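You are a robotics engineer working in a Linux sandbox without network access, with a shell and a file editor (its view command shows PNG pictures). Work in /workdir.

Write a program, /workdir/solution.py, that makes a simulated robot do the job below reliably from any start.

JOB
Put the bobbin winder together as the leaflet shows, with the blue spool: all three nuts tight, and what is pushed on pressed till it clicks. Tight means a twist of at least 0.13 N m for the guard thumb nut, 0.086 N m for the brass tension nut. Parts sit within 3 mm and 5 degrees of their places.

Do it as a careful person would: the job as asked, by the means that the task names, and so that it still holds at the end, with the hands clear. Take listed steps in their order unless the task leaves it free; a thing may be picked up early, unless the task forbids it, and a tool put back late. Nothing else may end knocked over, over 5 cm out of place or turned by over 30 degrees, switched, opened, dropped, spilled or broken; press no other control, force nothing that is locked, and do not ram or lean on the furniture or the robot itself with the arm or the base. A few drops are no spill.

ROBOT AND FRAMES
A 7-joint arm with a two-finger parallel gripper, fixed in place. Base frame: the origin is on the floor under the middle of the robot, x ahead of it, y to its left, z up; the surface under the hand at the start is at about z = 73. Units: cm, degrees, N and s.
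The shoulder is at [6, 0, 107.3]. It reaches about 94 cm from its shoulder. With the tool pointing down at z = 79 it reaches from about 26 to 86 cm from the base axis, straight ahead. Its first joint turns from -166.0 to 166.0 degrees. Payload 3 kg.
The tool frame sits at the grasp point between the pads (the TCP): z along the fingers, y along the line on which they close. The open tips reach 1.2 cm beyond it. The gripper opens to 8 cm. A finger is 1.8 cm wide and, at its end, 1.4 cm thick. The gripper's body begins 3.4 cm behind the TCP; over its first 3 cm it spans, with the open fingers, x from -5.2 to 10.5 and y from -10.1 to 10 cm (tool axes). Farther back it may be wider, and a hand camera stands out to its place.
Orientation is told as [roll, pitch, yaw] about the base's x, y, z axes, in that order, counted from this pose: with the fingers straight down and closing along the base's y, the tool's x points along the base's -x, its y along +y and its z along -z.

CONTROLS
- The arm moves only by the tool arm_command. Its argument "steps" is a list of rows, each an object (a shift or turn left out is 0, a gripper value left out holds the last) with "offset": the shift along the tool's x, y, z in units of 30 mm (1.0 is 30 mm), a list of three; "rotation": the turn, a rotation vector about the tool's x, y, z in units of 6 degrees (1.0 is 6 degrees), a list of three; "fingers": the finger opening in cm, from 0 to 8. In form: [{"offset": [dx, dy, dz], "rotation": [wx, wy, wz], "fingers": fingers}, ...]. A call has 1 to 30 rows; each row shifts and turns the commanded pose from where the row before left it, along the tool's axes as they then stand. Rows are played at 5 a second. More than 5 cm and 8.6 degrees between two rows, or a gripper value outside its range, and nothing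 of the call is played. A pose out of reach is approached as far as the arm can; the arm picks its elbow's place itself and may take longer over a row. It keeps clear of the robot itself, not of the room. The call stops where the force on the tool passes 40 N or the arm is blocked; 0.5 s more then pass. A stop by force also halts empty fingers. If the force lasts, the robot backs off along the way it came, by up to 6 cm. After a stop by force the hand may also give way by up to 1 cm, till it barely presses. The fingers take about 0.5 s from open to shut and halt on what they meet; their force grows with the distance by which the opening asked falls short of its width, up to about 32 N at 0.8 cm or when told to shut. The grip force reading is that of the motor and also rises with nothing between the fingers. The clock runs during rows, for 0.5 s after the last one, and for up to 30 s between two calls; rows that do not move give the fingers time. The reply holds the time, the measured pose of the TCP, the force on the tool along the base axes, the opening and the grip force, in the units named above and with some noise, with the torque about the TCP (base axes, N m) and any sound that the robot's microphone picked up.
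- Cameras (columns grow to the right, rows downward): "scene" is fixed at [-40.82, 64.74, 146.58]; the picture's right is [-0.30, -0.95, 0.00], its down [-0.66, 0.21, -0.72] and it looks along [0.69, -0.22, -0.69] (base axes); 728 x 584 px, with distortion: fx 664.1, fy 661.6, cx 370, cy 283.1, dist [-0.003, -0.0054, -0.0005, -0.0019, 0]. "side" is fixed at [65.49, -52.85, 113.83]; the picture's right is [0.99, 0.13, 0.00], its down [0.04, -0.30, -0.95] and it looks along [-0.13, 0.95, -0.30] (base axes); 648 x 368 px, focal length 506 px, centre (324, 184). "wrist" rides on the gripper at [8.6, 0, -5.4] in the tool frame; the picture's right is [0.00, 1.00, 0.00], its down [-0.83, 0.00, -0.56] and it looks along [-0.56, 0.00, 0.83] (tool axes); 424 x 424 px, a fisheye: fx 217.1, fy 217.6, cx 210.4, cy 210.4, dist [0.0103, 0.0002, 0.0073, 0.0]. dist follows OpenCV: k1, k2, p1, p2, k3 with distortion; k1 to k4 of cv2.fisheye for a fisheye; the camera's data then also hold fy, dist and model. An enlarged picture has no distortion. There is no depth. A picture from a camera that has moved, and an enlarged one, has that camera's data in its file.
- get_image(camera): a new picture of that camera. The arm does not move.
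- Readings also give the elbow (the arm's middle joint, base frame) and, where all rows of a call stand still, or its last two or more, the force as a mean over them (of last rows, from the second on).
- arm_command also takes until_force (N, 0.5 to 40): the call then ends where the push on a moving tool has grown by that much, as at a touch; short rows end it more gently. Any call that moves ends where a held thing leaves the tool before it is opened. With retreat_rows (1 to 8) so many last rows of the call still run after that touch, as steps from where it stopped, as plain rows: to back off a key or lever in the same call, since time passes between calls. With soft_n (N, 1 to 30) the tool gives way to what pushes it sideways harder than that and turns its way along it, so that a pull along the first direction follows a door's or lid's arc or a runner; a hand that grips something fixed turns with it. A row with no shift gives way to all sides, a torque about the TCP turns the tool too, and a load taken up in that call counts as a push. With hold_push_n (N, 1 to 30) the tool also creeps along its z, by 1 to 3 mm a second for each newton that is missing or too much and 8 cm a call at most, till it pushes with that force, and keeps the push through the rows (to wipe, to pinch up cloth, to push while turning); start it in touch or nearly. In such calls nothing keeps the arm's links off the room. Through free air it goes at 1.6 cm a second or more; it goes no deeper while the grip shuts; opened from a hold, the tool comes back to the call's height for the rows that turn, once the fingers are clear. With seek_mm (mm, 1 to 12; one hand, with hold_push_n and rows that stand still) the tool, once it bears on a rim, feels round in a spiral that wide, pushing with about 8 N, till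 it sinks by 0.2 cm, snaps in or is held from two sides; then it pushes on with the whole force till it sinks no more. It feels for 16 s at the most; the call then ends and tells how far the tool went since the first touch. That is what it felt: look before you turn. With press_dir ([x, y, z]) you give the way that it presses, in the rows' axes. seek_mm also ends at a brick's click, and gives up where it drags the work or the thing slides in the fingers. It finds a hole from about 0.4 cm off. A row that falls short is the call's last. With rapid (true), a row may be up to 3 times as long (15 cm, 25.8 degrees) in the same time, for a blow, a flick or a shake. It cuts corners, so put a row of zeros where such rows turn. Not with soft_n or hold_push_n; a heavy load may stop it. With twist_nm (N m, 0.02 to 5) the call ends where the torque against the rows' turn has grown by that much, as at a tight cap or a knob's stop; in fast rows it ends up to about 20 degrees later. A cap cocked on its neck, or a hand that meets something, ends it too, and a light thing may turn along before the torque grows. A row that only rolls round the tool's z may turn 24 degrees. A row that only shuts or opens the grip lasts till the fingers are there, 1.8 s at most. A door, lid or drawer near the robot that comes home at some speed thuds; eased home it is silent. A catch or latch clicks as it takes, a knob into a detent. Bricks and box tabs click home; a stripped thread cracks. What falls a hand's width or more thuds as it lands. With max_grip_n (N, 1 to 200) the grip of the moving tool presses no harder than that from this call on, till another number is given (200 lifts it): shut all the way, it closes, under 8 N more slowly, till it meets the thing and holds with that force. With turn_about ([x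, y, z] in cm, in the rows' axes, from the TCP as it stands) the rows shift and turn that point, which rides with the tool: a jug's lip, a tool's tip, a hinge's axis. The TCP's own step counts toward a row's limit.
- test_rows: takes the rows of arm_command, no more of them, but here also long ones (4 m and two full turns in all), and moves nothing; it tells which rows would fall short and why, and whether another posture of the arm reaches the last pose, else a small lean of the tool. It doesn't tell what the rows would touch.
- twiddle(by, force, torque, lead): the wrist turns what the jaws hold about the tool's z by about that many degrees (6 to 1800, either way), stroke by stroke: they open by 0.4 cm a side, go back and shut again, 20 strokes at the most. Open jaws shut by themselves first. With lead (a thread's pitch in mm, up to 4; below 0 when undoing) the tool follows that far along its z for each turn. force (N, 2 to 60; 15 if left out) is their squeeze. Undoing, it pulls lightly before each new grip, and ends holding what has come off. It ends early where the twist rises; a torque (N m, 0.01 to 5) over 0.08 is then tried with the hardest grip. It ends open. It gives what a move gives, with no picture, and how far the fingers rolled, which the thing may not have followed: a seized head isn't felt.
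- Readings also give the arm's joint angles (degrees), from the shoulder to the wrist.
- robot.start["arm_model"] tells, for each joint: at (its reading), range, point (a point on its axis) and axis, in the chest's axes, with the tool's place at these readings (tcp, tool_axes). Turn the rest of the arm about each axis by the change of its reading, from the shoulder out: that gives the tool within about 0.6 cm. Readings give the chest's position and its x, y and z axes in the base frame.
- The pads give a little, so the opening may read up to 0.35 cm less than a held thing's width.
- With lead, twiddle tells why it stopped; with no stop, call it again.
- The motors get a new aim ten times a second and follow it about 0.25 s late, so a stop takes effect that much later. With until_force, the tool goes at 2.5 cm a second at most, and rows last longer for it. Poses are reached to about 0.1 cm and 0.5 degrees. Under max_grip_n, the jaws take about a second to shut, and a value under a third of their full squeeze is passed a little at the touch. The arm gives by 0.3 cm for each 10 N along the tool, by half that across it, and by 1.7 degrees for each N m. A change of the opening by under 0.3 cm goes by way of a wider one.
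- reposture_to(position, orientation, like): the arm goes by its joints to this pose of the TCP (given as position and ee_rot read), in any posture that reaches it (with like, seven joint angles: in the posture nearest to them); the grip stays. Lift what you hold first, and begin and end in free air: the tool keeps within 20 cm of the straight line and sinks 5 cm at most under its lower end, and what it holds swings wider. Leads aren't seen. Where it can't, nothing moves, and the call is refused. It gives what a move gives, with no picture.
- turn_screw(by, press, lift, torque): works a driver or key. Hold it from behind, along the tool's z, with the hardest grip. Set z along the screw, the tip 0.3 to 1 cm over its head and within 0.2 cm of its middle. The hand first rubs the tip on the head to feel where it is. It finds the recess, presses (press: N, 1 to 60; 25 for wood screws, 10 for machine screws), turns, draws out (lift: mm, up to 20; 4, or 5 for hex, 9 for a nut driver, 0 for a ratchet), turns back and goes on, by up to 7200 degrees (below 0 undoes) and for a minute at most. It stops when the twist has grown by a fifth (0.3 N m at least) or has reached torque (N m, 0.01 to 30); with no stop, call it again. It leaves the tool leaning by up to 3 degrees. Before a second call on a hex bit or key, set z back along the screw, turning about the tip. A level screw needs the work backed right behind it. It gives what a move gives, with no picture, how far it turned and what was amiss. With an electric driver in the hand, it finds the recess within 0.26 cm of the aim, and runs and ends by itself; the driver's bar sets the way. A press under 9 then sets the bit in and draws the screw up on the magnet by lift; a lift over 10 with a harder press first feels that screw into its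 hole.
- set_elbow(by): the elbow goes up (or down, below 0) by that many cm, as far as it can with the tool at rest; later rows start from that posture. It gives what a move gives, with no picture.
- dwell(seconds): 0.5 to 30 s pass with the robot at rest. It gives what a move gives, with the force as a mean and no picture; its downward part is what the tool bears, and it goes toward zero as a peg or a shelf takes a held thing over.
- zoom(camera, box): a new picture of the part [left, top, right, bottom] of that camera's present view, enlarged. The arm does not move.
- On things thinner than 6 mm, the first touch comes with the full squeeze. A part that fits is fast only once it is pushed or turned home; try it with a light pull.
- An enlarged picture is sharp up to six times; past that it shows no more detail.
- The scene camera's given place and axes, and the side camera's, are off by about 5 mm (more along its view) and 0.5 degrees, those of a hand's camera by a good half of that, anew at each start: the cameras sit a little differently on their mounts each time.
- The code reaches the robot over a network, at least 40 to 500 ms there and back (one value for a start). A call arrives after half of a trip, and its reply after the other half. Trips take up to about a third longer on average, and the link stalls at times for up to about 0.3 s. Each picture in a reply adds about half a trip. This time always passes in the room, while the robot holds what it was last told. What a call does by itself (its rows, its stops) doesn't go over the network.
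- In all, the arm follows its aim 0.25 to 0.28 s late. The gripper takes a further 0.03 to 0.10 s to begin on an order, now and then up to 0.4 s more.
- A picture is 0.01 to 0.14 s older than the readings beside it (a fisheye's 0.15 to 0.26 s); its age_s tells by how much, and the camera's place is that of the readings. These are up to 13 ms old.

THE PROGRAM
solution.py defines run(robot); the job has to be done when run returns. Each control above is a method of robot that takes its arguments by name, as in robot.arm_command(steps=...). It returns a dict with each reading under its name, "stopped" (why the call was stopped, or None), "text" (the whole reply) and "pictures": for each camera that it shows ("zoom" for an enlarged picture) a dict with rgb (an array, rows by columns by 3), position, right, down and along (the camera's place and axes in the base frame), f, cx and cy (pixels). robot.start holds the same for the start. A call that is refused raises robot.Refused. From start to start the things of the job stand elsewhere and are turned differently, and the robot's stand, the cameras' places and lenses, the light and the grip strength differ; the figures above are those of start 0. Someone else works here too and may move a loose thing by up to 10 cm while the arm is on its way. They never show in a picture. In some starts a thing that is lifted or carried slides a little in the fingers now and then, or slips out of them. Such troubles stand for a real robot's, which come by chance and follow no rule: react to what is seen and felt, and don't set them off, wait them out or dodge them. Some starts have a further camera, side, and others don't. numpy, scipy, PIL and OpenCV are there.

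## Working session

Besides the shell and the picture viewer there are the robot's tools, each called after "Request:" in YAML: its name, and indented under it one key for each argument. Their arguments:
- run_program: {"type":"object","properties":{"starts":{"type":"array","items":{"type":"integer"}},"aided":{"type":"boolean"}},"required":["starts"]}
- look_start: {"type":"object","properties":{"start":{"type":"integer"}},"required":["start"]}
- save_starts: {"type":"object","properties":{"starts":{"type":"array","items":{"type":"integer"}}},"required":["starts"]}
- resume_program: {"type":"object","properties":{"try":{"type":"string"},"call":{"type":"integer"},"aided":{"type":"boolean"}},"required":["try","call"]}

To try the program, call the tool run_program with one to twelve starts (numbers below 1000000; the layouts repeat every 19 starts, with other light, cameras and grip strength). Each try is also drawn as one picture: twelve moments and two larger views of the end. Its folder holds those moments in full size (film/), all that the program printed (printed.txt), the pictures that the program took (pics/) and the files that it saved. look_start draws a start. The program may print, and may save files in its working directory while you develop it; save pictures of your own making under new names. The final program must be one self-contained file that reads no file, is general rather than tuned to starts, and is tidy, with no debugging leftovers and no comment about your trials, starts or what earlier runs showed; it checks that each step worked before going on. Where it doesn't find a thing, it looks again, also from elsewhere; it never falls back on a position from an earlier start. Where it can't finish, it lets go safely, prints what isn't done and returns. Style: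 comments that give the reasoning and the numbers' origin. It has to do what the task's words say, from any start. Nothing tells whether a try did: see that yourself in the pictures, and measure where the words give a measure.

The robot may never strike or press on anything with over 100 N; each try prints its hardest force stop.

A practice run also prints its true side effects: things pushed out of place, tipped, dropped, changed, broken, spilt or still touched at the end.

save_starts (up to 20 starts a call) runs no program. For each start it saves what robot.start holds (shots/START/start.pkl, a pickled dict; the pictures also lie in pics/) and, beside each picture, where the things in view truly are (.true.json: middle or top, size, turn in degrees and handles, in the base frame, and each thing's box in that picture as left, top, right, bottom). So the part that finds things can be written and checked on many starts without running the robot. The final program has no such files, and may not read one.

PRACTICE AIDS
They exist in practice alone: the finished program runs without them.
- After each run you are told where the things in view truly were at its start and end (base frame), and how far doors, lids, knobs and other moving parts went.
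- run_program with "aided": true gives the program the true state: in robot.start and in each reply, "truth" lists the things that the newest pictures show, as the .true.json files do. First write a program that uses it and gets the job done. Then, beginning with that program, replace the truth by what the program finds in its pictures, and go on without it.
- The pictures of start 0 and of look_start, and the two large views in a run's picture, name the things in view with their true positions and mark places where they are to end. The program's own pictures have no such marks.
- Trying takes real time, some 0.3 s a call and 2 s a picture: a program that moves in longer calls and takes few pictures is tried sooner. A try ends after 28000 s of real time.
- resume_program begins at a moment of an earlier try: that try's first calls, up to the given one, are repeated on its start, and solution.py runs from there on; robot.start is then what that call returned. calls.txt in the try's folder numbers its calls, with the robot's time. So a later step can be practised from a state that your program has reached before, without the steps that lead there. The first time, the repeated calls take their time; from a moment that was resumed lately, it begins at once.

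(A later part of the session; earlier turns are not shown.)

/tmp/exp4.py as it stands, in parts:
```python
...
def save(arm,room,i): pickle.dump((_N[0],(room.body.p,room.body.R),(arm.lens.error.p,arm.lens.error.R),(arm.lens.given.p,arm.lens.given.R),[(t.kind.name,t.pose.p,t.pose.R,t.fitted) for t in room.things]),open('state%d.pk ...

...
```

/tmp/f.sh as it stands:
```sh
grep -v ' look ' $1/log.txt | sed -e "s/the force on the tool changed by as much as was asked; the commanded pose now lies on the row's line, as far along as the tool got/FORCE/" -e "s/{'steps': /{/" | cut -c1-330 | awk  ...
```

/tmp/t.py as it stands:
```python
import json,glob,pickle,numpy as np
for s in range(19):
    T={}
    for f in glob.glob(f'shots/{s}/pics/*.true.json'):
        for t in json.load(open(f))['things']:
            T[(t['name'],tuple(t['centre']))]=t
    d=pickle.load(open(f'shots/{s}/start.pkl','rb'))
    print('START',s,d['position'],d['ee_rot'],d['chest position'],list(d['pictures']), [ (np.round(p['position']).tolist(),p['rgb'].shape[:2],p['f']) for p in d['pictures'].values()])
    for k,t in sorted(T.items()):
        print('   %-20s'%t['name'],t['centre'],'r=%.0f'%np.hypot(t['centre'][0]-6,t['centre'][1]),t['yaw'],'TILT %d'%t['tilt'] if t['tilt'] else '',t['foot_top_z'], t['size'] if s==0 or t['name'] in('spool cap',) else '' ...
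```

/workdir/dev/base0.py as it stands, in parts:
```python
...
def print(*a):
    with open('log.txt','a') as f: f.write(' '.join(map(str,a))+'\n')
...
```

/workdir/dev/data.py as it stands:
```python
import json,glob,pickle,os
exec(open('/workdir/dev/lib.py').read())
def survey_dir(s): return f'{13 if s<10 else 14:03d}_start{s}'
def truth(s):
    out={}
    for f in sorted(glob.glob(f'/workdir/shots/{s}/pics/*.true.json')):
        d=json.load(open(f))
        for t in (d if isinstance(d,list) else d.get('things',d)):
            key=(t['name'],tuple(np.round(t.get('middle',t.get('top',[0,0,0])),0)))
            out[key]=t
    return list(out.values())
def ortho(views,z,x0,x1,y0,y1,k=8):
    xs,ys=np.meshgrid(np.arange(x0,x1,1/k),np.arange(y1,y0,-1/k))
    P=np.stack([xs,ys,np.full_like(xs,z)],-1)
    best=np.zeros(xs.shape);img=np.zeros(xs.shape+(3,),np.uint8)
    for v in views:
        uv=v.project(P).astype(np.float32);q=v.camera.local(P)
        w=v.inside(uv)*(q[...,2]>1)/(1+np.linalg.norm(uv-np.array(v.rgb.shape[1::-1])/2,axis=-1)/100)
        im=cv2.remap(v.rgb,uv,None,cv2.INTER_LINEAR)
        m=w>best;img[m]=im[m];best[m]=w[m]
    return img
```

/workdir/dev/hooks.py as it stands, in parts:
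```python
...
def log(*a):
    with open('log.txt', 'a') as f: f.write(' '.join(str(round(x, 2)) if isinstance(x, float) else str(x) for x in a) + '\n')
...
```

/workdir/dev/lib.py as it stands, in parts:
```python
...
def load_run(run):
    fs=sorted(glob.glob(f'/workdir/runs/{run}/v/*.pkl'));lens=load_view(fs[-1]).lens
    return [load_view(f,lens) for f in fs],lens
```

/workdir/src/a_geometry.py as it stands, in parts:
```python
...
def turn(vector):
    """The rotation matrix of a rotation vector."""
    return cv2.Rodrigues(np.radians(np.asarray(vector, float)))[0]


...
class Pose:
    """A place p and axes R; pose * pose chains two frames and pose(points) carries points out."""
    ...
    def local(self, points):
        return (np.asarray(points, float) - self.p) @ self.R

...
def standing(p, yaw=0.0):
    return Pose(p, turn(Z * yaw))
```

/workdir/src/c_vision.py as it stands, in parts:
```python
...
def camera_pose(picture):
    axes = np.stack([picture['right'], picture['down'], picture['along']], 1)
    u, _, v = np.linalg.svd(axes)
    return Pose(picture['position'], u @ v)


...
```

View /tmp/o.png

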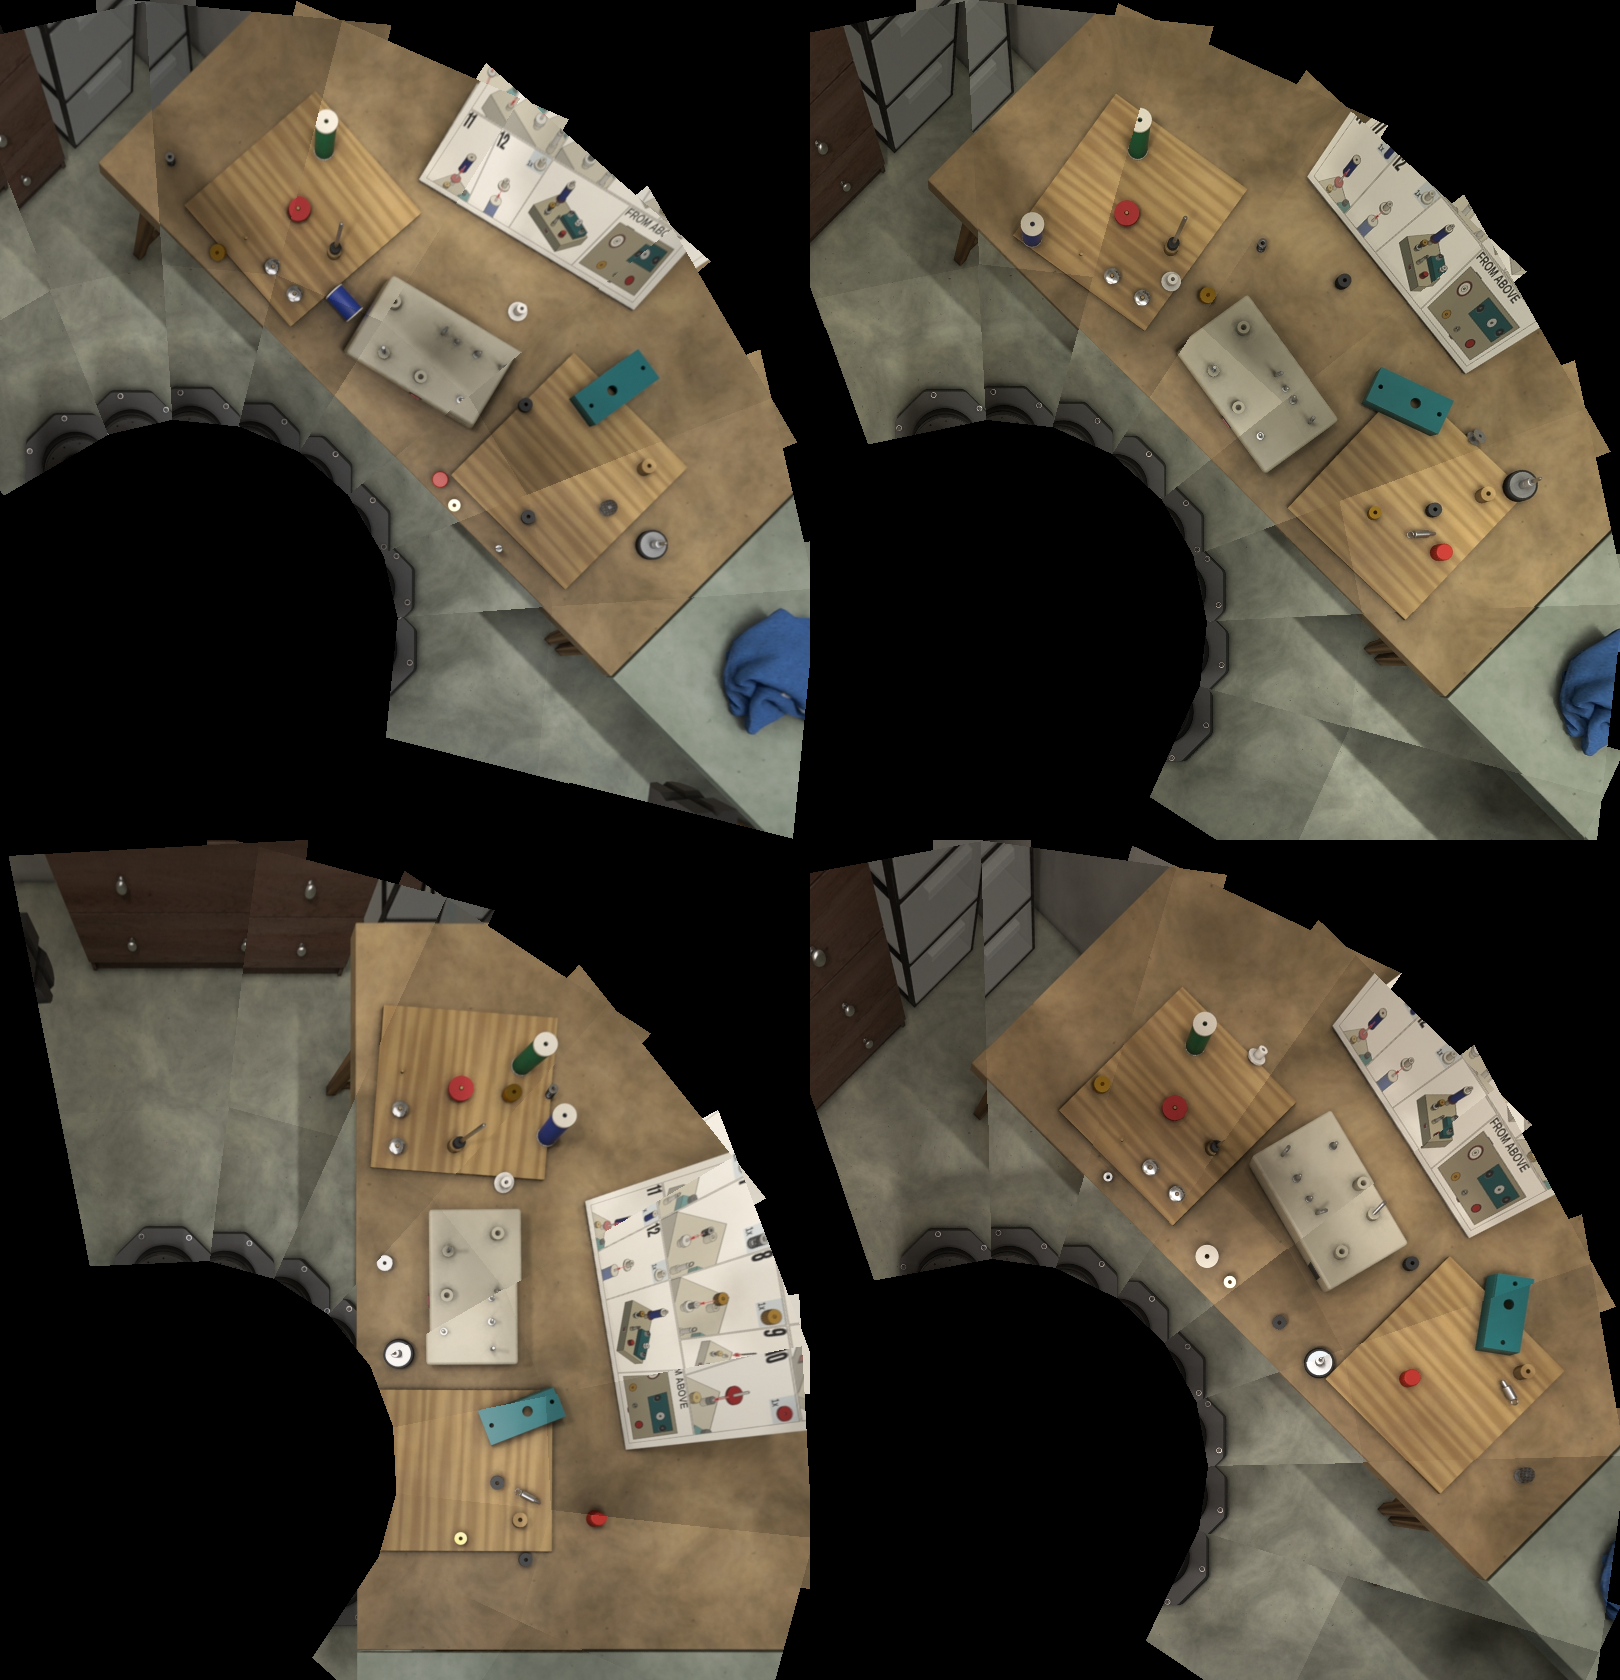

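```bash
cd /workdir && cat > /tmp/m1.py <<'EOF'
exec(open('/workdir/dev/data.py').read())
from PIL import Image
ims=[]
for s in map(int,sys.argv[1:]):
    vs,lens=load_run(survey_dir(s))
    im=ortho(vs,73.4,-25,110,-35,105,6)
    M=cv2.getRotationMatrix2D(((45+25)*6,(105-40)*6),45,1);M[:,2]+=(400-(45+25)*6,150-(105-40)*6)
    im=cv2.warpAffine(im,M,(800,310));cv2.putText(im,str(s),(5,25),0,1,(255,255,255),2);ims.append(im)
if len(ims)%2: ims.append(ims[0]*0)
Image.fromarray(np.vstack([np.hstack(ims[i:i+2]) for i in range(0,len(ims),2)])).save('/tmp/o.png')
EOF
python3 /tmp/m1.py 1 2 3 6 7 8 9 10 12 13
```

```text
(no output)
```

View /tmp/o.png

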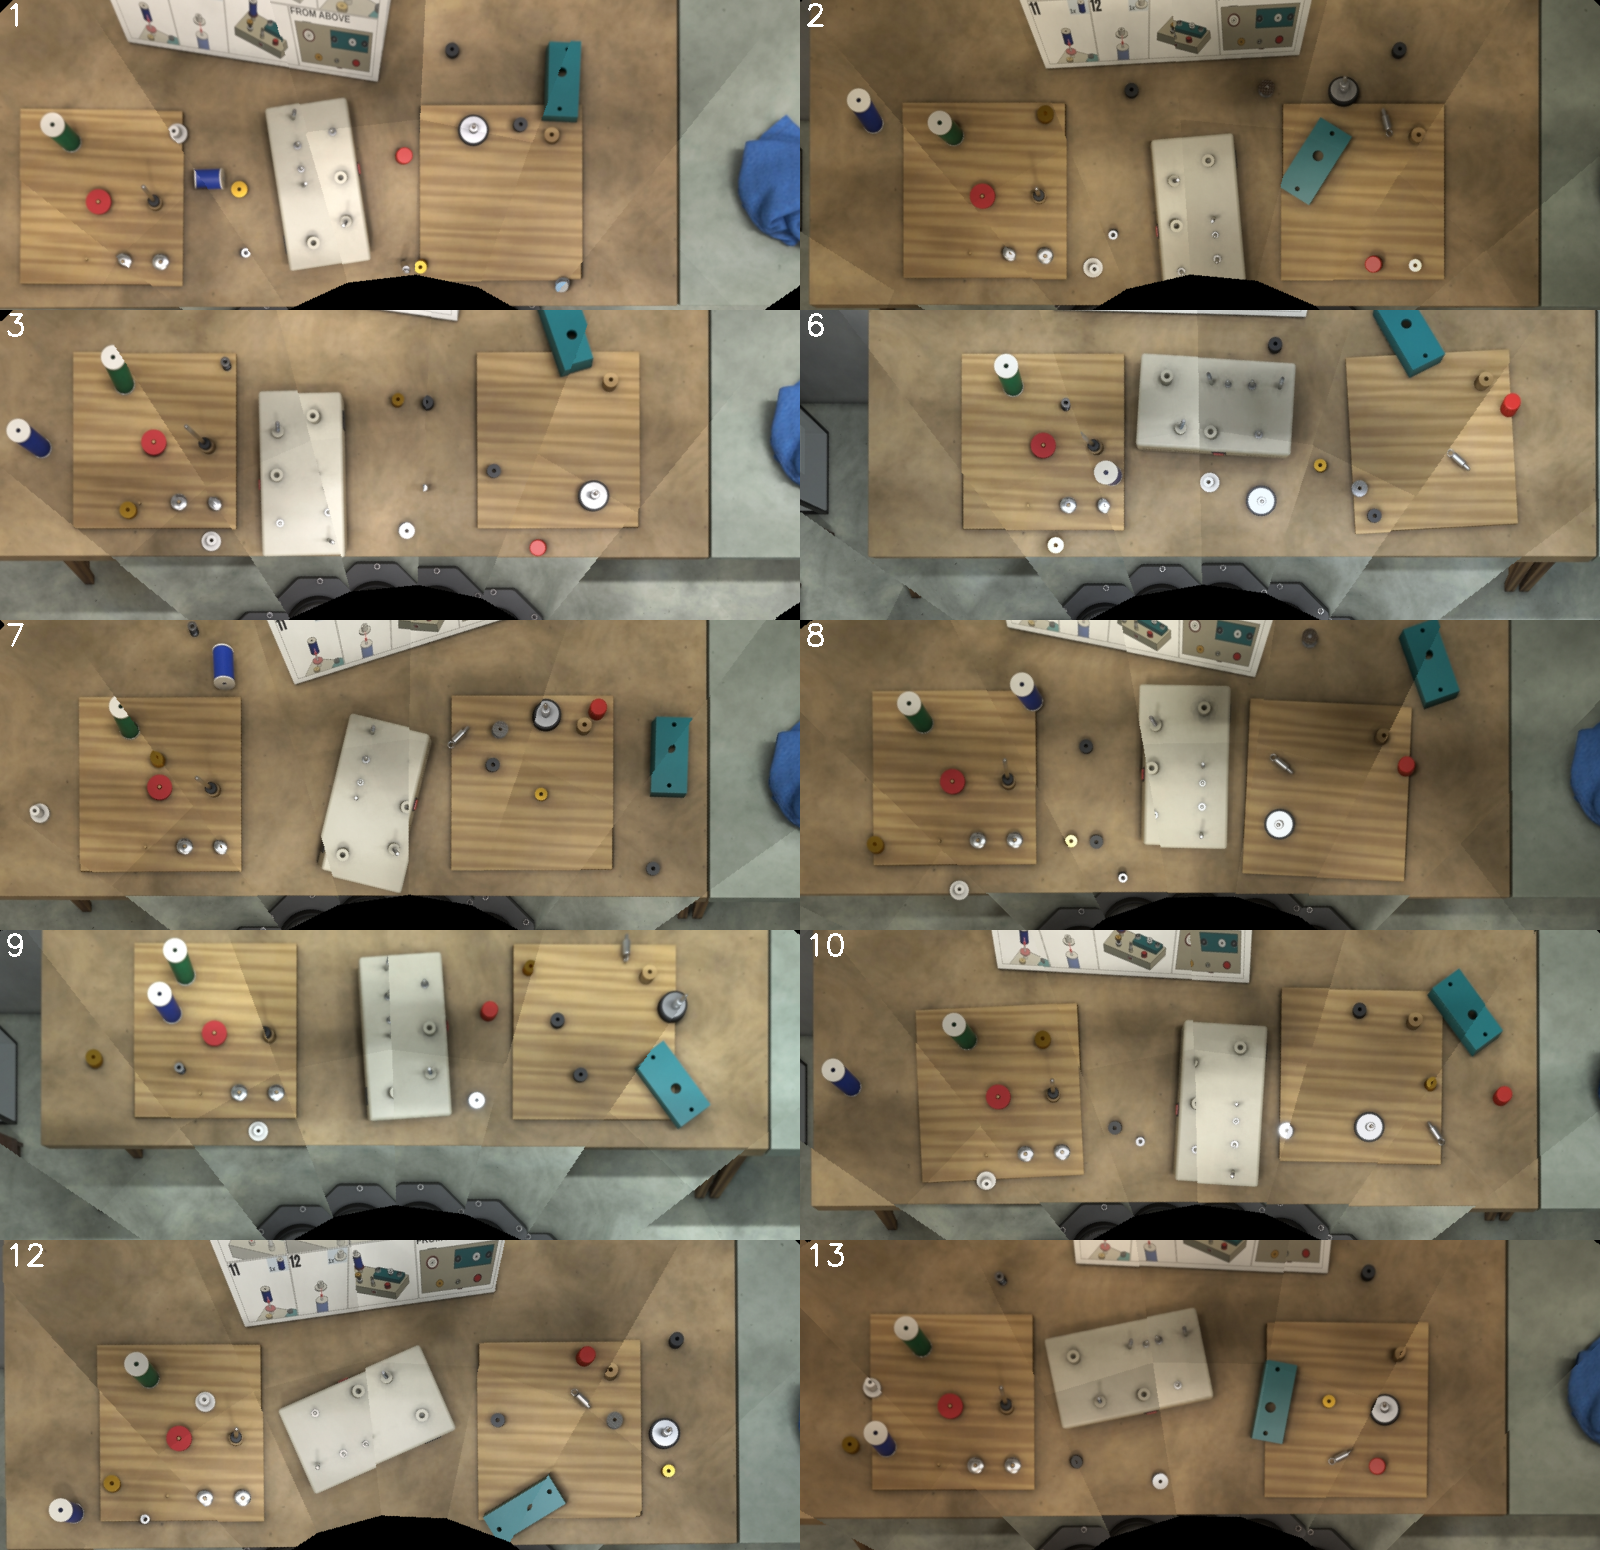

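```bash
cd /workdir && mkdir -p dev/old && cp /tmp/exp*.py /tmp/run[1-5].py /tmp/t.py /tmp/f.sh dev/old/ && cat /tmp/exp1.py /tmp/exp3.py | cut -c1-220
```

```text
NAMES={'drive wheel':'drive wheel','motor pulley':'motor pulley','wheel guard':'wheel guard','guard thumb nut':'thumb nut','thread guide post':'guide post','speed knob':'speed knob','empty bobbin':'bobbin','tension disc'
def truth_room(T):
    room=Room()
    for t in T:
        if t['name'] in NAMES:
            k=KINDS[NAMES[t['name']]]
            room.things.append(Thing(k,standing([*t['centre'][:2],t['foot_top_z'][0]],t['yaw'])))
        elif 'body' in t['name']: room.body=standing([*t['centre'][:2],77.2],t['yaw'])
    return room
def travel(arm,goal,z=94,rest=3,fingers=None):
    a=arm.tool;up=a.shifted(Z*max(0,z-a.p[2]));over=goal.shifted(Z*max(0,z-goal.p[2]))
    P=straight(a,up)+[up]+arc(up,over)+[over]+straight(over,goal)
    while P:
        arm.follow(P[:26],fingers=fingers,rest=0 if len(P)>26 else rest);P=P[26:]
def see(arm,room,p,half,held=None):
    v=arm.look(p,half);v.blockers=room.solids();return v
def tr(arm,name):
    r=arm.robot.get_image(camera='scene');_N[0]+=1
    return [(t['centre'],t['yaw'],t['tilt'],t['foot_top_z']) for t in r['truth'] if NAMES.get(t['name'])==name]
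def desc(p): return '%s tilt %.1f yaw %.1f'%(np.round(p.p,3),p.tilt,p.yaw)
def cal(arm,room):
    vs=[];c=room.body.p;az=azimuth(c)
    for dy,lean,dist,off in [(0,0,27,15),(0,25,30,0),(0,-25,27,10),(-90,0,25,0),(90,0,25,0),(180,0,25,0)]:
        travel(arm,arm.viewpoint(c,az+dy,lean,dist,off),z=88,rest=5)
        for x in (-5,5): vs.append(arm.look(room.body([x,0,1]),6.5))
    p=calibrate(vs,BODY,room.body,[.6,.5,.5,.4,.3,.3,.2]);room.body=calibrate(vs,BODY_TOP,p,[.2,.1,.1,.05,.05])
    log('body',desc(room.body),agreement(vs,BODY_TOP,room.body),arm.lens.error.p,turn_vector(arm.lens.error.R))
def pick(arm,room,th,lean=0,yaw=None):
    k=th.kind;TAG[0]=k.name
    def g():
        y=azimuth(th.pose.p)+(yaw or 0)
        if k.symmetry: y=wrap(th.pose.yaw,y+30,180)
        return hand_pose(th.pose(Z*k.grip),y,lean)
    travel(arm,g().shifted(Z*11),rest=4,fingers=8);vs=[see(arm,room,th.middle,k.shape.size+.7)]
    P=[th.pose]+([th.pose*Pose((0,0,0),turn(Z*a)) for a in ((180,) if k.symmetry==1 else range(15,180,15))] if k.symmetry else [])
    th.pose=max((fit(vs,k.shape,p,RESTING,.3) for p in P),key=lambda p:agreement(vs,k.shape,p)[0])
    arm.line(g().shifted(Z*4.5),rest=4);vs.append(see(arm,room,th.middle,k.shape.size+.5))
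    p=fit(vs,k.shape,th.pose,FREE,.15);log('free',desc(p));th.pose=fit(vs,k.shape,th.pose,UPRIGHT,.15);log('upright',desc(th.pose),agreement(vs,k.shape,th.pose))
    G=g();arm.line(G.shifted(Z*2),fingers=min(8,k.width+1.6),rest=1);arm.line(G,step=1,rest=1,until_force=6);log('err',arm.tool.p-G.p)
    arm.follow([],rest=2,fingers=0);log('err',arm.tool.p-G.p)
    hold=arm.tool.inverse()*th.pose
    arm.line(arm.tool.shifted(Z*5),step=1.5,rest=3)
    return inhand(arm,room,th,hold)
def inhand(arm,room,th,hold):
    k=th.kind;th.pose=arm.tool*hold
    v=see(arm,room,th.middle,k.shape.size+.4)
    p=fit([v],k.shape,th.pose,FREE,.15);log('prior',hold.p,hold.axis,'free',(arm.tool.inverse()*p).p,(arm.tool.inverse()*p).axis,agreement([v],k.shape,p))
    p=fit([v],k.shape,th.pose,(.3,.3,.01,3,3,3),.15);h=arm.tool.inverse()*p;log('   zfix',h.p,h.axis,agreement([v],k.shape,p))
    th.pose=p;return h
def place(arm,room,th,hold,step,yaw=None):
    k=th.kind
    def goal(up):
        seat=room.body*step.seat
        if step.on: 
            b=[t for t in room.things if t.kind.name==step.on][0];seat=Pose(b.pose(Z*(seat.p[2]-b.pose.p[2])),seat.R)
        if k.symmetry==1: return seat.shifted(Z*up)*hold.inverse()
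        want=azimuth(seat.p)+30 if yaw is None else wrap(room.body.yaw+yaw,azimuth(seat.p)+45,180)
        t=seat*hold.inverse();t=t.turned(Z*(want-bearing(t.R[:,1])+90),seat.p)
        return t.shifted(Z*up)
    hover=step.depth+1.0+.8*min(k.shape.radius,2.5)
    travel(arm,goal(hover),rest=4);th.pose=arm.tool*hold
    top=room.body(step.seat.p+Z*step.depth);v=see(arm,room,top-Z*.5,2.5 if not k.symmetry==1 else 7)
    if step.on:
        b=[t for t in room.things if t.kind.name==step.on][0];p=fit([v],b.shape,b.pose,(.3,.3,1e-4,1e-3,1e-3,1e-3),.15);log('base moved',p.p-b.pose.p,agreement([v],b.shape,p));b.pose=p
    else:
        v.blockers=[s for s in v.blockers if s[0] is not BODY]
        p=fit([v],BODY_TOP,room.body,(.3,.3,1e-4,1e-3,1e-3,1e-3),.15);log('body moved',p.p-room.body.p,agreement([v],BODY_TOP,p));room.body=p
    hold=inhand(arm,room,th,hold)
    for up in (1.0,.3):
        G=goal(step.depth+up);arm.line(G,step=1,rest=2);log('err',arm.tool.p-G.p,turn_vector(arm.tool.R@G.R.T))
    def h(): return room.body.local((arm.tool*hold).p)-step.seat.p
    arm.line(goal(-.3),step=.3,until_force=5,soft_n=2);log('after 5N',h(),arm.reading['wrist_torque'])
    if step.clicks:
        for f in (10,20,30):
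            arm.line(arm.tool.shifted(-Z*1.5),step=.1,until_force=f);log('after',f,h(),arm.reading['wrist_torque'])
            if 'click' in arm.reading['text']: break
        hold=inhand(arm,room,th,hold);log('seen',h())
    if step.torque:
        for _ in range(4):
            arm.call('twiddle',by=1800,lead=1.0,torque=step.torque*1.3);log('after twiddle',h(),arm.reading['wrist_torque'])
            if 'twist' in arm.reading['text']: break
    arm.follow([],rest=2,fingers=k.width+.8)
    arm.line(arm.tool.shifted(Z*(3+step.depth)),step=1.5,rest=3)
    th.pose=room.body*step.seat;th.fitted=True
    v=see(arm,room,th.middle,k.shape.size+1);p=fit([v],k.shape,th.pose,(.02,.02,1,1e-3,1e-3,1e-3),.3);log('placed',room.body.local(p.p)-step.seat.p,agreement([v],k.shape,p),tr(arm,k.name),'seat',th.pose.p)
    th.pose=p
def save(arm,room,i): pickle.dump((_N[0],(room.body.p,room.body.R),(arm.lens.error.p,arm.lens.error.R),(arm.lens.given.p,arm.lens.given.R),[(t.kind.name,t.pose.p,t.pose.R,t.fitted) for t in room.things]),open('state%d.pk

NAMES={'drive wheel':'drive wheel','motor pulley':'motor pulley','wheel guard':'wheel guard','guard thumb nut':'thumb nut','thread guide post':'guide post','speed knob':'speed knob','empty bobbin':'bobbin','tension disc'
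def truth_room(T):
    room=Room()
    for t in T:
        if t['name'] in NAMES:
            k=KINDS[NAMES[t['name']]]
            room.things.append(Thing(k,standing([*t['centre'][:2],t['foot_top_z'][0]],t['yaw'])))
        elif 'body' in t['name']: room.body=standing([*t['centre'][:2],77.2],t['yaw'])
    return room
def travel(arm,goal,z=94,rest=3,fingers=None):
    a=arm.tool;up=a.shifted(Z*max(0,z-a.p[2]));over=goal.shifted(Z*max(0,z-goal.p[2]))
    P=straight(a,up)+[up]+arc(up,over)+[over]+straight(over,goal)
    while P:
        arm.follow(P[:26],fingers=fingers,rest=0 if len(P)>26 else rest);P=P[26:]
def see(arm,room,p,half,held=None):
    v=arm.look(p,half);v.blockers=room.solids();return v
def tr(arm,name):
    r=arm.robot.get_image(camera='scene');_N[0]+=1
    return [(t['centre'],t['yaw'],t['tilt'],t['foot_top_z']) for t in r['truth'] if NAMES.get(t['name'])==name]
def desc(p): return '%s tilt %.1f yaw %.1f'%(np.round(p.p,3),p.tilt,p.yaw)
def cal(arm,room):
    vs=[];c=room.body.p;az=azimuth(c)
    for dy,lean,dist,off in [(0,0,27,15),(0,25,30,0),(0,-25,27,10),(-90,0,25,0),(90,0,25,0),(180,0,25,0)]:
        travel(arm,arm.viewpoint(c,az+dy,lean,dist,off),z=88,rest=5)
        for x in (-5,5): vs.append(arm.look(room.body([x,0,1]),6.5))
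    p=calibrate(vs,BODY,room.body,[.6,.5,.5,.4,.3,.3,.2]);room.body=calibrate(vs,BODY_TOP,p,[.2,.1,.1,.05,.05])
    log('body',desc(room.body),agreement(vs,BODY_TOP,room.body),arm.lens.error.p,turn_vector(arm.lens.error.R))
def pick(arm,room,th,lean=0,yaw=None):
    k=th.kind;TAG[0]=k.name
    def g():
        y=azimuth(th.pose.p)+(yaw or 0)
        if k.symmetry: y=wrap(th.pose.yaw,y+30,180)
        return hand_pose(th.pose(Z*k.grip),y,lean)
    travel(arm,g().shifted(Z*11),rest=4,fingers=8);vs=[see(arm,room,th.middle,k.shape.size+.7)]
    P=[th.pose]+([th.pose*Pose((0,0,0),turn(Z*a)) for a in ((180,) if k.symmetry==1 else range(15,180,15))] if k.symmetry else [])
    th.pose=max((fit(vs,k.shape,p,RESTING,.3) for p in P),key=lambda p:agreement(vs,k.shape,p)[0])
    arm.line(g().shifted(Z*4.5),rest=4);vs.append(see(arm,room,th.middle,k.shape.size+.5))
    p=fit(vs,k.shape,th.pose,FREE,.15);log('free',desc(p));th.pose=fit(vs,k.shape,th.pose,UPRIGHT,.15);log('upright',desc(th.pose),agreement(vs,k.shape,th.pose))
    G=g();arm.line(G.shifted(Z*2),fingers=min(8,k.width+1.6),rest=1);arm.line(G,step=1,rest=1,until_force=6);log('err',arm.tool.p-G.p)
    arm.follow([],rest=2,fingers=0);log('err',arm.tool.p-G.p)
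    hold=arm.tool.inverse()*th.pose
    arm.line(arm.tool.shifted(Z*5),step=1.5,rest=3)
    return inhand(arm,room,th,hold)
def inhand(arm,room,th,hold):
    k=th.kind;th.pose=arm.tool*hold
    v=see(arm,room,th.middle,k.shape.size+.4)
    p=fit([v],k.shape,th.pose,FREE,.15);log('prior',hold.p,hold.axis,'free',(arm.tool.inverse()*p).p,(arm.tool.inverse()*p).axis,agreement([v],k.shape,p))
    p=fit([v],k.shape,th.pose,(.3,.3,.01,3,3,3),.15);h=arm.tool.inverse()*p;log('   zfix',h.p,h.axis,agreement([v],k.shape,p))
    th.pose=p;return h
def place(arm,room,th,hold,step,yaw=None):
    k=th.kind
    def goal(up):
        seat=room.body*step.seat
        if step.on: 
            b=[t for t in room.things if t.kind.name==step.on][0];seat=Pose(b.pose(Z*(seat.p[2]-b.pose.p[2])),seat.R)
        if k.symmetry==1: return seat.shifted(Z*up)*hold.inverse()
        want=azimuth(seat.p)+30 if yaw is None else wrap(room.body.yaw+yaw,azimuth(seat.p)+45,180)
        t=seat*hold.inverse();t=t.turned(Z*(want-bearing(t.R[:,1])+90),seat.p)
        return t.shifted(Z*up)
    hover=step.depth+1.0+.8*min(k.shape.radius,2.5)
    travel(arm,goal(hover),rest=4);th.pose=arm.tool*hold
    top=room.body(step.seat.p+Z*step.depth);v=see(arm,room,top-Z*.5,2.5 if not k.symmetry==1 else 7)
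    if step.on:
        b=[t for t in room.things if t.kind.name==step.on][0];p=fit([v],b.shape,b.pose,(.3,.3,1e-4,1e-3,1e-3,1e-3),.15);log('base moved',p.p-b.pose.p,agreement([v],b.shape,p));b.pose=p
    else:
        v.blockers=[s for s in v.blockers if s[0] is not BODY]
        p=fit([v],BODY_TOP,room.body,(.3,.3,1e-4,1e-3,1e-3,1e-3),.15);log('body moved',p.p-room.body.p,agreement([v],BODY_TOP,p));room.body=p
    hold=inhand(arm,room,th,hold)
    for up in (1.0,.3):
        G=goal(step.depth+up);arm.line(G,step=1,rest=2);log('err',arm.tool.p-G.p,turn_vector(arm.tool.R@G.R.T))
    def h(): return room.body.local((arm.tool*hold).p)-step.seat.p
    arm.line(goal(-.3),step=.1 if step.depth<2 else .2,until_force=3,soft_n=2);log('after 3N',h(),arm.reading['wrist_torque'])
    if step.clicks:
        for f in ((4,7,10,13,16,20) if k.name!='drive wheel' else (5,)):
            arm.follow([],rest=8,hold_push_n=f);log('after',f,h(),arm.reading['wrist_torque'])
            if 'heard' in arm.reading['text']: break
        if k.name=='drive wheel':
            for f in range(5):
                arm.call('arm_command',steps=[{'offset':[0,0,-.04]},{},{},{}]);log('pull',h(),arm.reading.get('mean force'))
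            arm.follow([],rest=8,hold_push_n=5);log('again',h())
    if step.torque:
        arm.follow([],rest=8,hold_push_n=4)
        screw(arm,room,th,step,goal,h)
    arm.follow([],rest=2,fingers=k.width+.8)
    arm.line(arm.tool.shifted(Z*(3+step.depth)),step=1.5,rest=3)
    th.pose=room.body*step.seat;th.fitted=True
    v=see(arm,room,th.middle,k.shape.size+1);p=fit([v],k.shape,th.pose,(.02,.02,1,1e-3,1e-3,1e-3),.3);log('placed',room.body.local(p.p)-step.seat.p,agreement([v],k.shape,p),tr(arm,k.name),'seat',th.pose.p)
    th.pose=p
def save(arm,room,i): pickle.dump((_N[0],(room.body.p,room.body.R),(arm.lens.error.p,arm.lens.error.R),(arm.lens.given.p,arm.lens.given.R),[(t.kind.name,t.pose.p,t.pose.R,t.fitted) for t in room.things]),open('state%d.pk

def screw(arm,room,th,step,goal,h):
    k=th.kind;seat=room.body*step.seat;az=azimuth(seat.p);z=arm.tool.p[2]-.1
    def at(tw,z): return hand_pose([*seat.p[:2],z],az+tw)
    for n in range(12):
        arm.follow([],rest=1,fingers=k.width+.7)
        tw=twist_and_tilt(arm.tool)[0];c=int((190-tw)/23)+1
        rows=[{'rotation':[0,0,-(190-tw)/c/6]}]*c
        arm.call('arm_command',steps=rows)
        arm.line(at(190,z),rest=1);log('centre',h(),arm.tool.p-at(190,z).p)
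        arm.follow([],rest=1,fingers=0)
        rows=[{'rotation':[0,0,3.99]}]*12
        arm.call('arm_command',steps=rows,twist_nm=.05);log('stroke',n,h(),arm.reading['wrist_torque'],twist_and_tilt(arm.tool)[0])
        if arm.reading['stopped']: break
        z=max(z-.08,seat.p[2]+k.grip)
    log('yaw',tr(arm,k.name))
    for T in (.05,.09,.13,.16,.19,.22,.26,.3,.36,.45):
        arm.follow([],rest=1,fingers=k.width+.7)
        tw=twist_and_tilt(arm.tool)[0];c=int(abs(100-tw)/23)+1
        arm.call('arm_command',steps=[{'rotation':[0,0,-(100-tw)/c/6]}]*c)
        arm.line(at(100,seat.p[2]+k.grip),rest=1)
        r=arm.call('twiddle',by=120,torque=T,lead=1.0);t=arm.look(seat.p,4)
        log('yaw',T,[(t['yaw'],t['foot_top_z']) for t in r.get('truth',[]) if NAMES.get(t['name'])==k.name],tr(arm,k.name))
STRIP=[0]

def servo(arm,c):
    az=azimuth(c)
    for dy,dp in ((20,(0,0,0)),(110,(6,-8,0)),(-40,(-10,5,0))):
        G=hand_pose(c+dp+Z*14,az+dy);travel(arm,G,rest=4);ref=arm.tool;e=[]
        def mv(d,rest=1,n=1,**k):
            arm.call('arm_command',steps=[{'offset':(G.R.T@np.array(d,float)/3/n).tolist()}]*n+[{}]*rest,**k)
        cum=np.zeros(3)
        def seq(name,moves,**k):
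            nonlocal cum
            out=[]
            for d in moves:
                mv(d,**k);cum=cum+d;out.append(arm.tool.p-ref.p-cum)
            log('S',name,' '.join('(%d %d %d)'%tuple(np.round(o*100)) for o in out))
        seq('still',[(0,0,0)]*2)
        seq('down1',[(0,0,-1)]*2)
        seq('down.2',[(0,0,-.2)]*7)
        seq('x.05+down',[(.05,0,-.2)]*3+[(-.05,0,-.2)]*3)
        seq('y.05+down',[(0,.05,-.2)]*3+[(0,-.05,-.2)]*3)
        seq('x.04',[(.04,0,0)]*4+[(-.04,0,0)]*4)
        seq('until',[(0,0,-.3)]*4,until_force=5,n=3,rest=0)
        seq('soft',[(0,0,-.3)]*4,until_force=5,soft_n=2,n=3,rest=0)
        seq('updown',[(0,0,.5),(0,0,-.5)]*2)
```

```bash
cd /workdir && python3 -c "
from PIL import Image
import numpy as np,cv2
a=np.array(Image.open('shots/5/pics/000_side.png').convert('RGB'));b=np.array(Image.open('shots/11/pics/000_scene.png').convert('RGB'))
print(a.shape,b.shape)
a=cv2.resize(a,None,fx=1.3,fy=1.3);b=b[:a.shape[0]]
Image.fromarray(np.hstack([a,b])).save('/tmp/o.png')"; ls shots/*/pics/*side.png | wc -l
```

```text
(368, 648, 3) (584, 728, 3)
19
```

View /tmp/o.png

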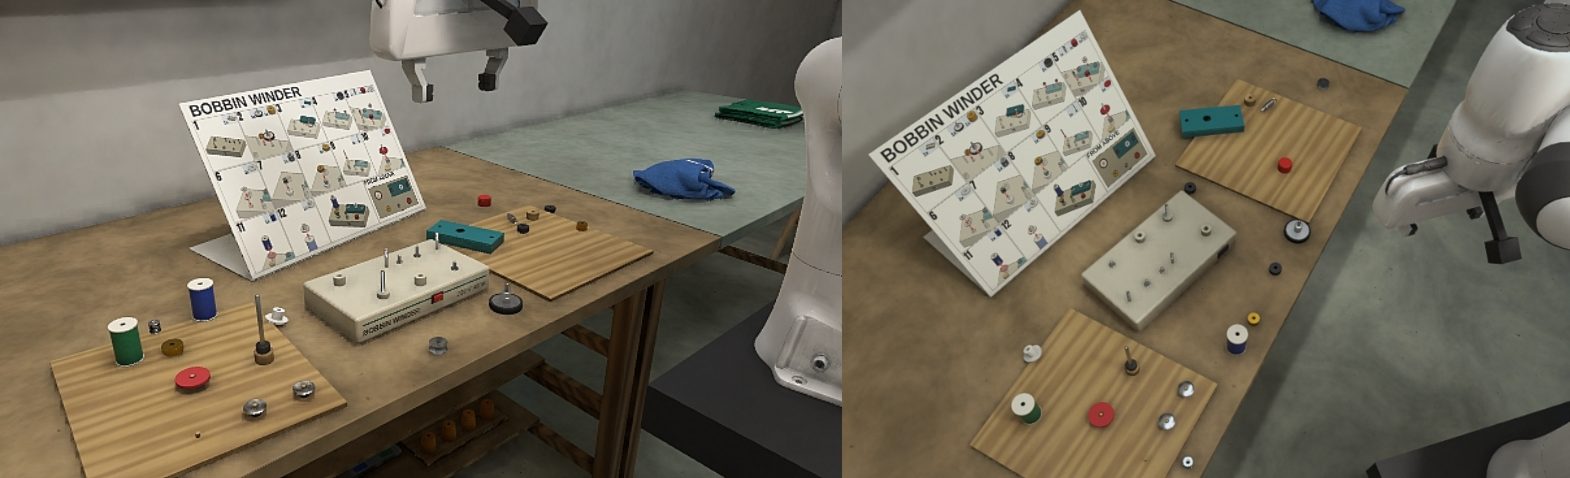

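```bash
cd /workdir && cat > /tmp/leaf.py <<'EOF'
exec(open('/workdir/dev/data.py').read())
from scipy.optimize import least_squares
for s,cam,uv in ((5,'side',np.array([(180,102),(371,70),(252,280),(426,208)])/1.3),(11,'scene',np.array([(869,153),(1080,10),(991,296),(1156,157)])-(842,0))):
    p=pickle.load(open(f'shots/{s}/start.pkl','rb'))['pictures'][cam];c=camera_pose(p)
    def res(x):
        P=standing([x[0],x[1],73.1],x[2])*Pose((0,0,0),turn(-X*x[3]))
        q=c.local(P([(-x[4]/2,0,x[5]),(x[4]/2,0,x[5]),(-x[4]/2,0,0),(x[4]/2,0,0)]))
        return (p['f']*q[:,:2]/q[:,2:]+(p['cx'],p['cy'])-uv).ravel()
    r=least_squares(res,[75,40,-60,25,42,30]);print(r.x,r.fun)
EOF
python3 /tmp/leaf.py
```

```text
[ 76.751  23.768 -80.652  29.195  42.274  30.135] [-0.242  0.436  0.2   -0.508  0.212 -0.343 -0.158  0.387]
[ 73.803  56.827 -58.226  29.839  41.876  30.328] [ 0.025 -0.061  0.005  0.037 -0.015  0.084 -0.022 -0.056]
```

```bash
cd /workdir && cat >> dev/data.py <<'EOF'
NAMES={'drive wheel':'drive wheel','motor pulley':'motor pulley','wheel guard':'wheel guard','guard thumb nut':'thumb nut','thread guide post':'guide post','speed knob':'speed knob','empty bobbin':'bobbin','tension disc':'tension disc','tension spring':'spring','brass tension nut':'brass nut','spool pin':'spool pin','felt pad':'felt pad','tall blue spool':'blue spool','spool cap':'spool cap','bobbin winder body':'body'}
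def truth(s):
    out={}
    for f in sorted(glob.glob(f'/workdir/shots/{s%19}/pics/*.true.json')):
        for t in json.load(open(f))['things']: out[(t['name'],tuple(t['centre']))]=dict(t,kind=NAMES.get(t['name'],t['name']))
    return list(out.values())
EOF
cat > /tmp/c1.py <<'EOF'
exec(open('/workdir/dev/data.py').read())
from PIL import Image
ims=[]
for s in (2,6,11,13,9,16):
    vs,lens=load_run(survey_dir(s))
    im=ortho(vs,73.4,-25,110,-35,105,6)
    M=cv2.getRotationMatrix2D(((45+25)*6,(105-40)*6),45,1);M[:,2]+=(400-(45+25)*6,170-(105-40)*6)
    im=cv2.warpAffine(im,M,(800,330))
    f=np.log(cv2.GaussianBlur(im.astype(np.float32),(0,0),.7)+5)
    a,b=f[...,0]-f[...,2],(f[...,0]+f[...,2])/2-f[...,1]
    a0,b0=np.median(a[50:280,100:700]),np.median(b[50:280,100:700]);print(s,a0,b0,np.median(im[50:280,100:700].reshape(-1,3),0))
    ims.append(np.hstack([np.clip(128+(a-a0)*250,0,255),np.clip(128+(b-b0)*600,0,255)]).astype(np.uint8))
Image.fromarray(np.vstack(ims[:4])).save('/tmp/o.png')
EOF
python3 /tmp/c1.py
```

```text
2 0.5636196 -0.08786178 [117.  95.  63.]
6 0.35354233 -0.060240984 [151. 134. 104.]
11 0.51349556 -0.058630943 [125. 103.  76.]
13 0.57344365 -0.06824708 [120.  94.  64.]
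9 0.34424496 -0.07388592 [148. 135. 105.]
16 0.42970324 -0.06992197 [146. 126.  93.]
```

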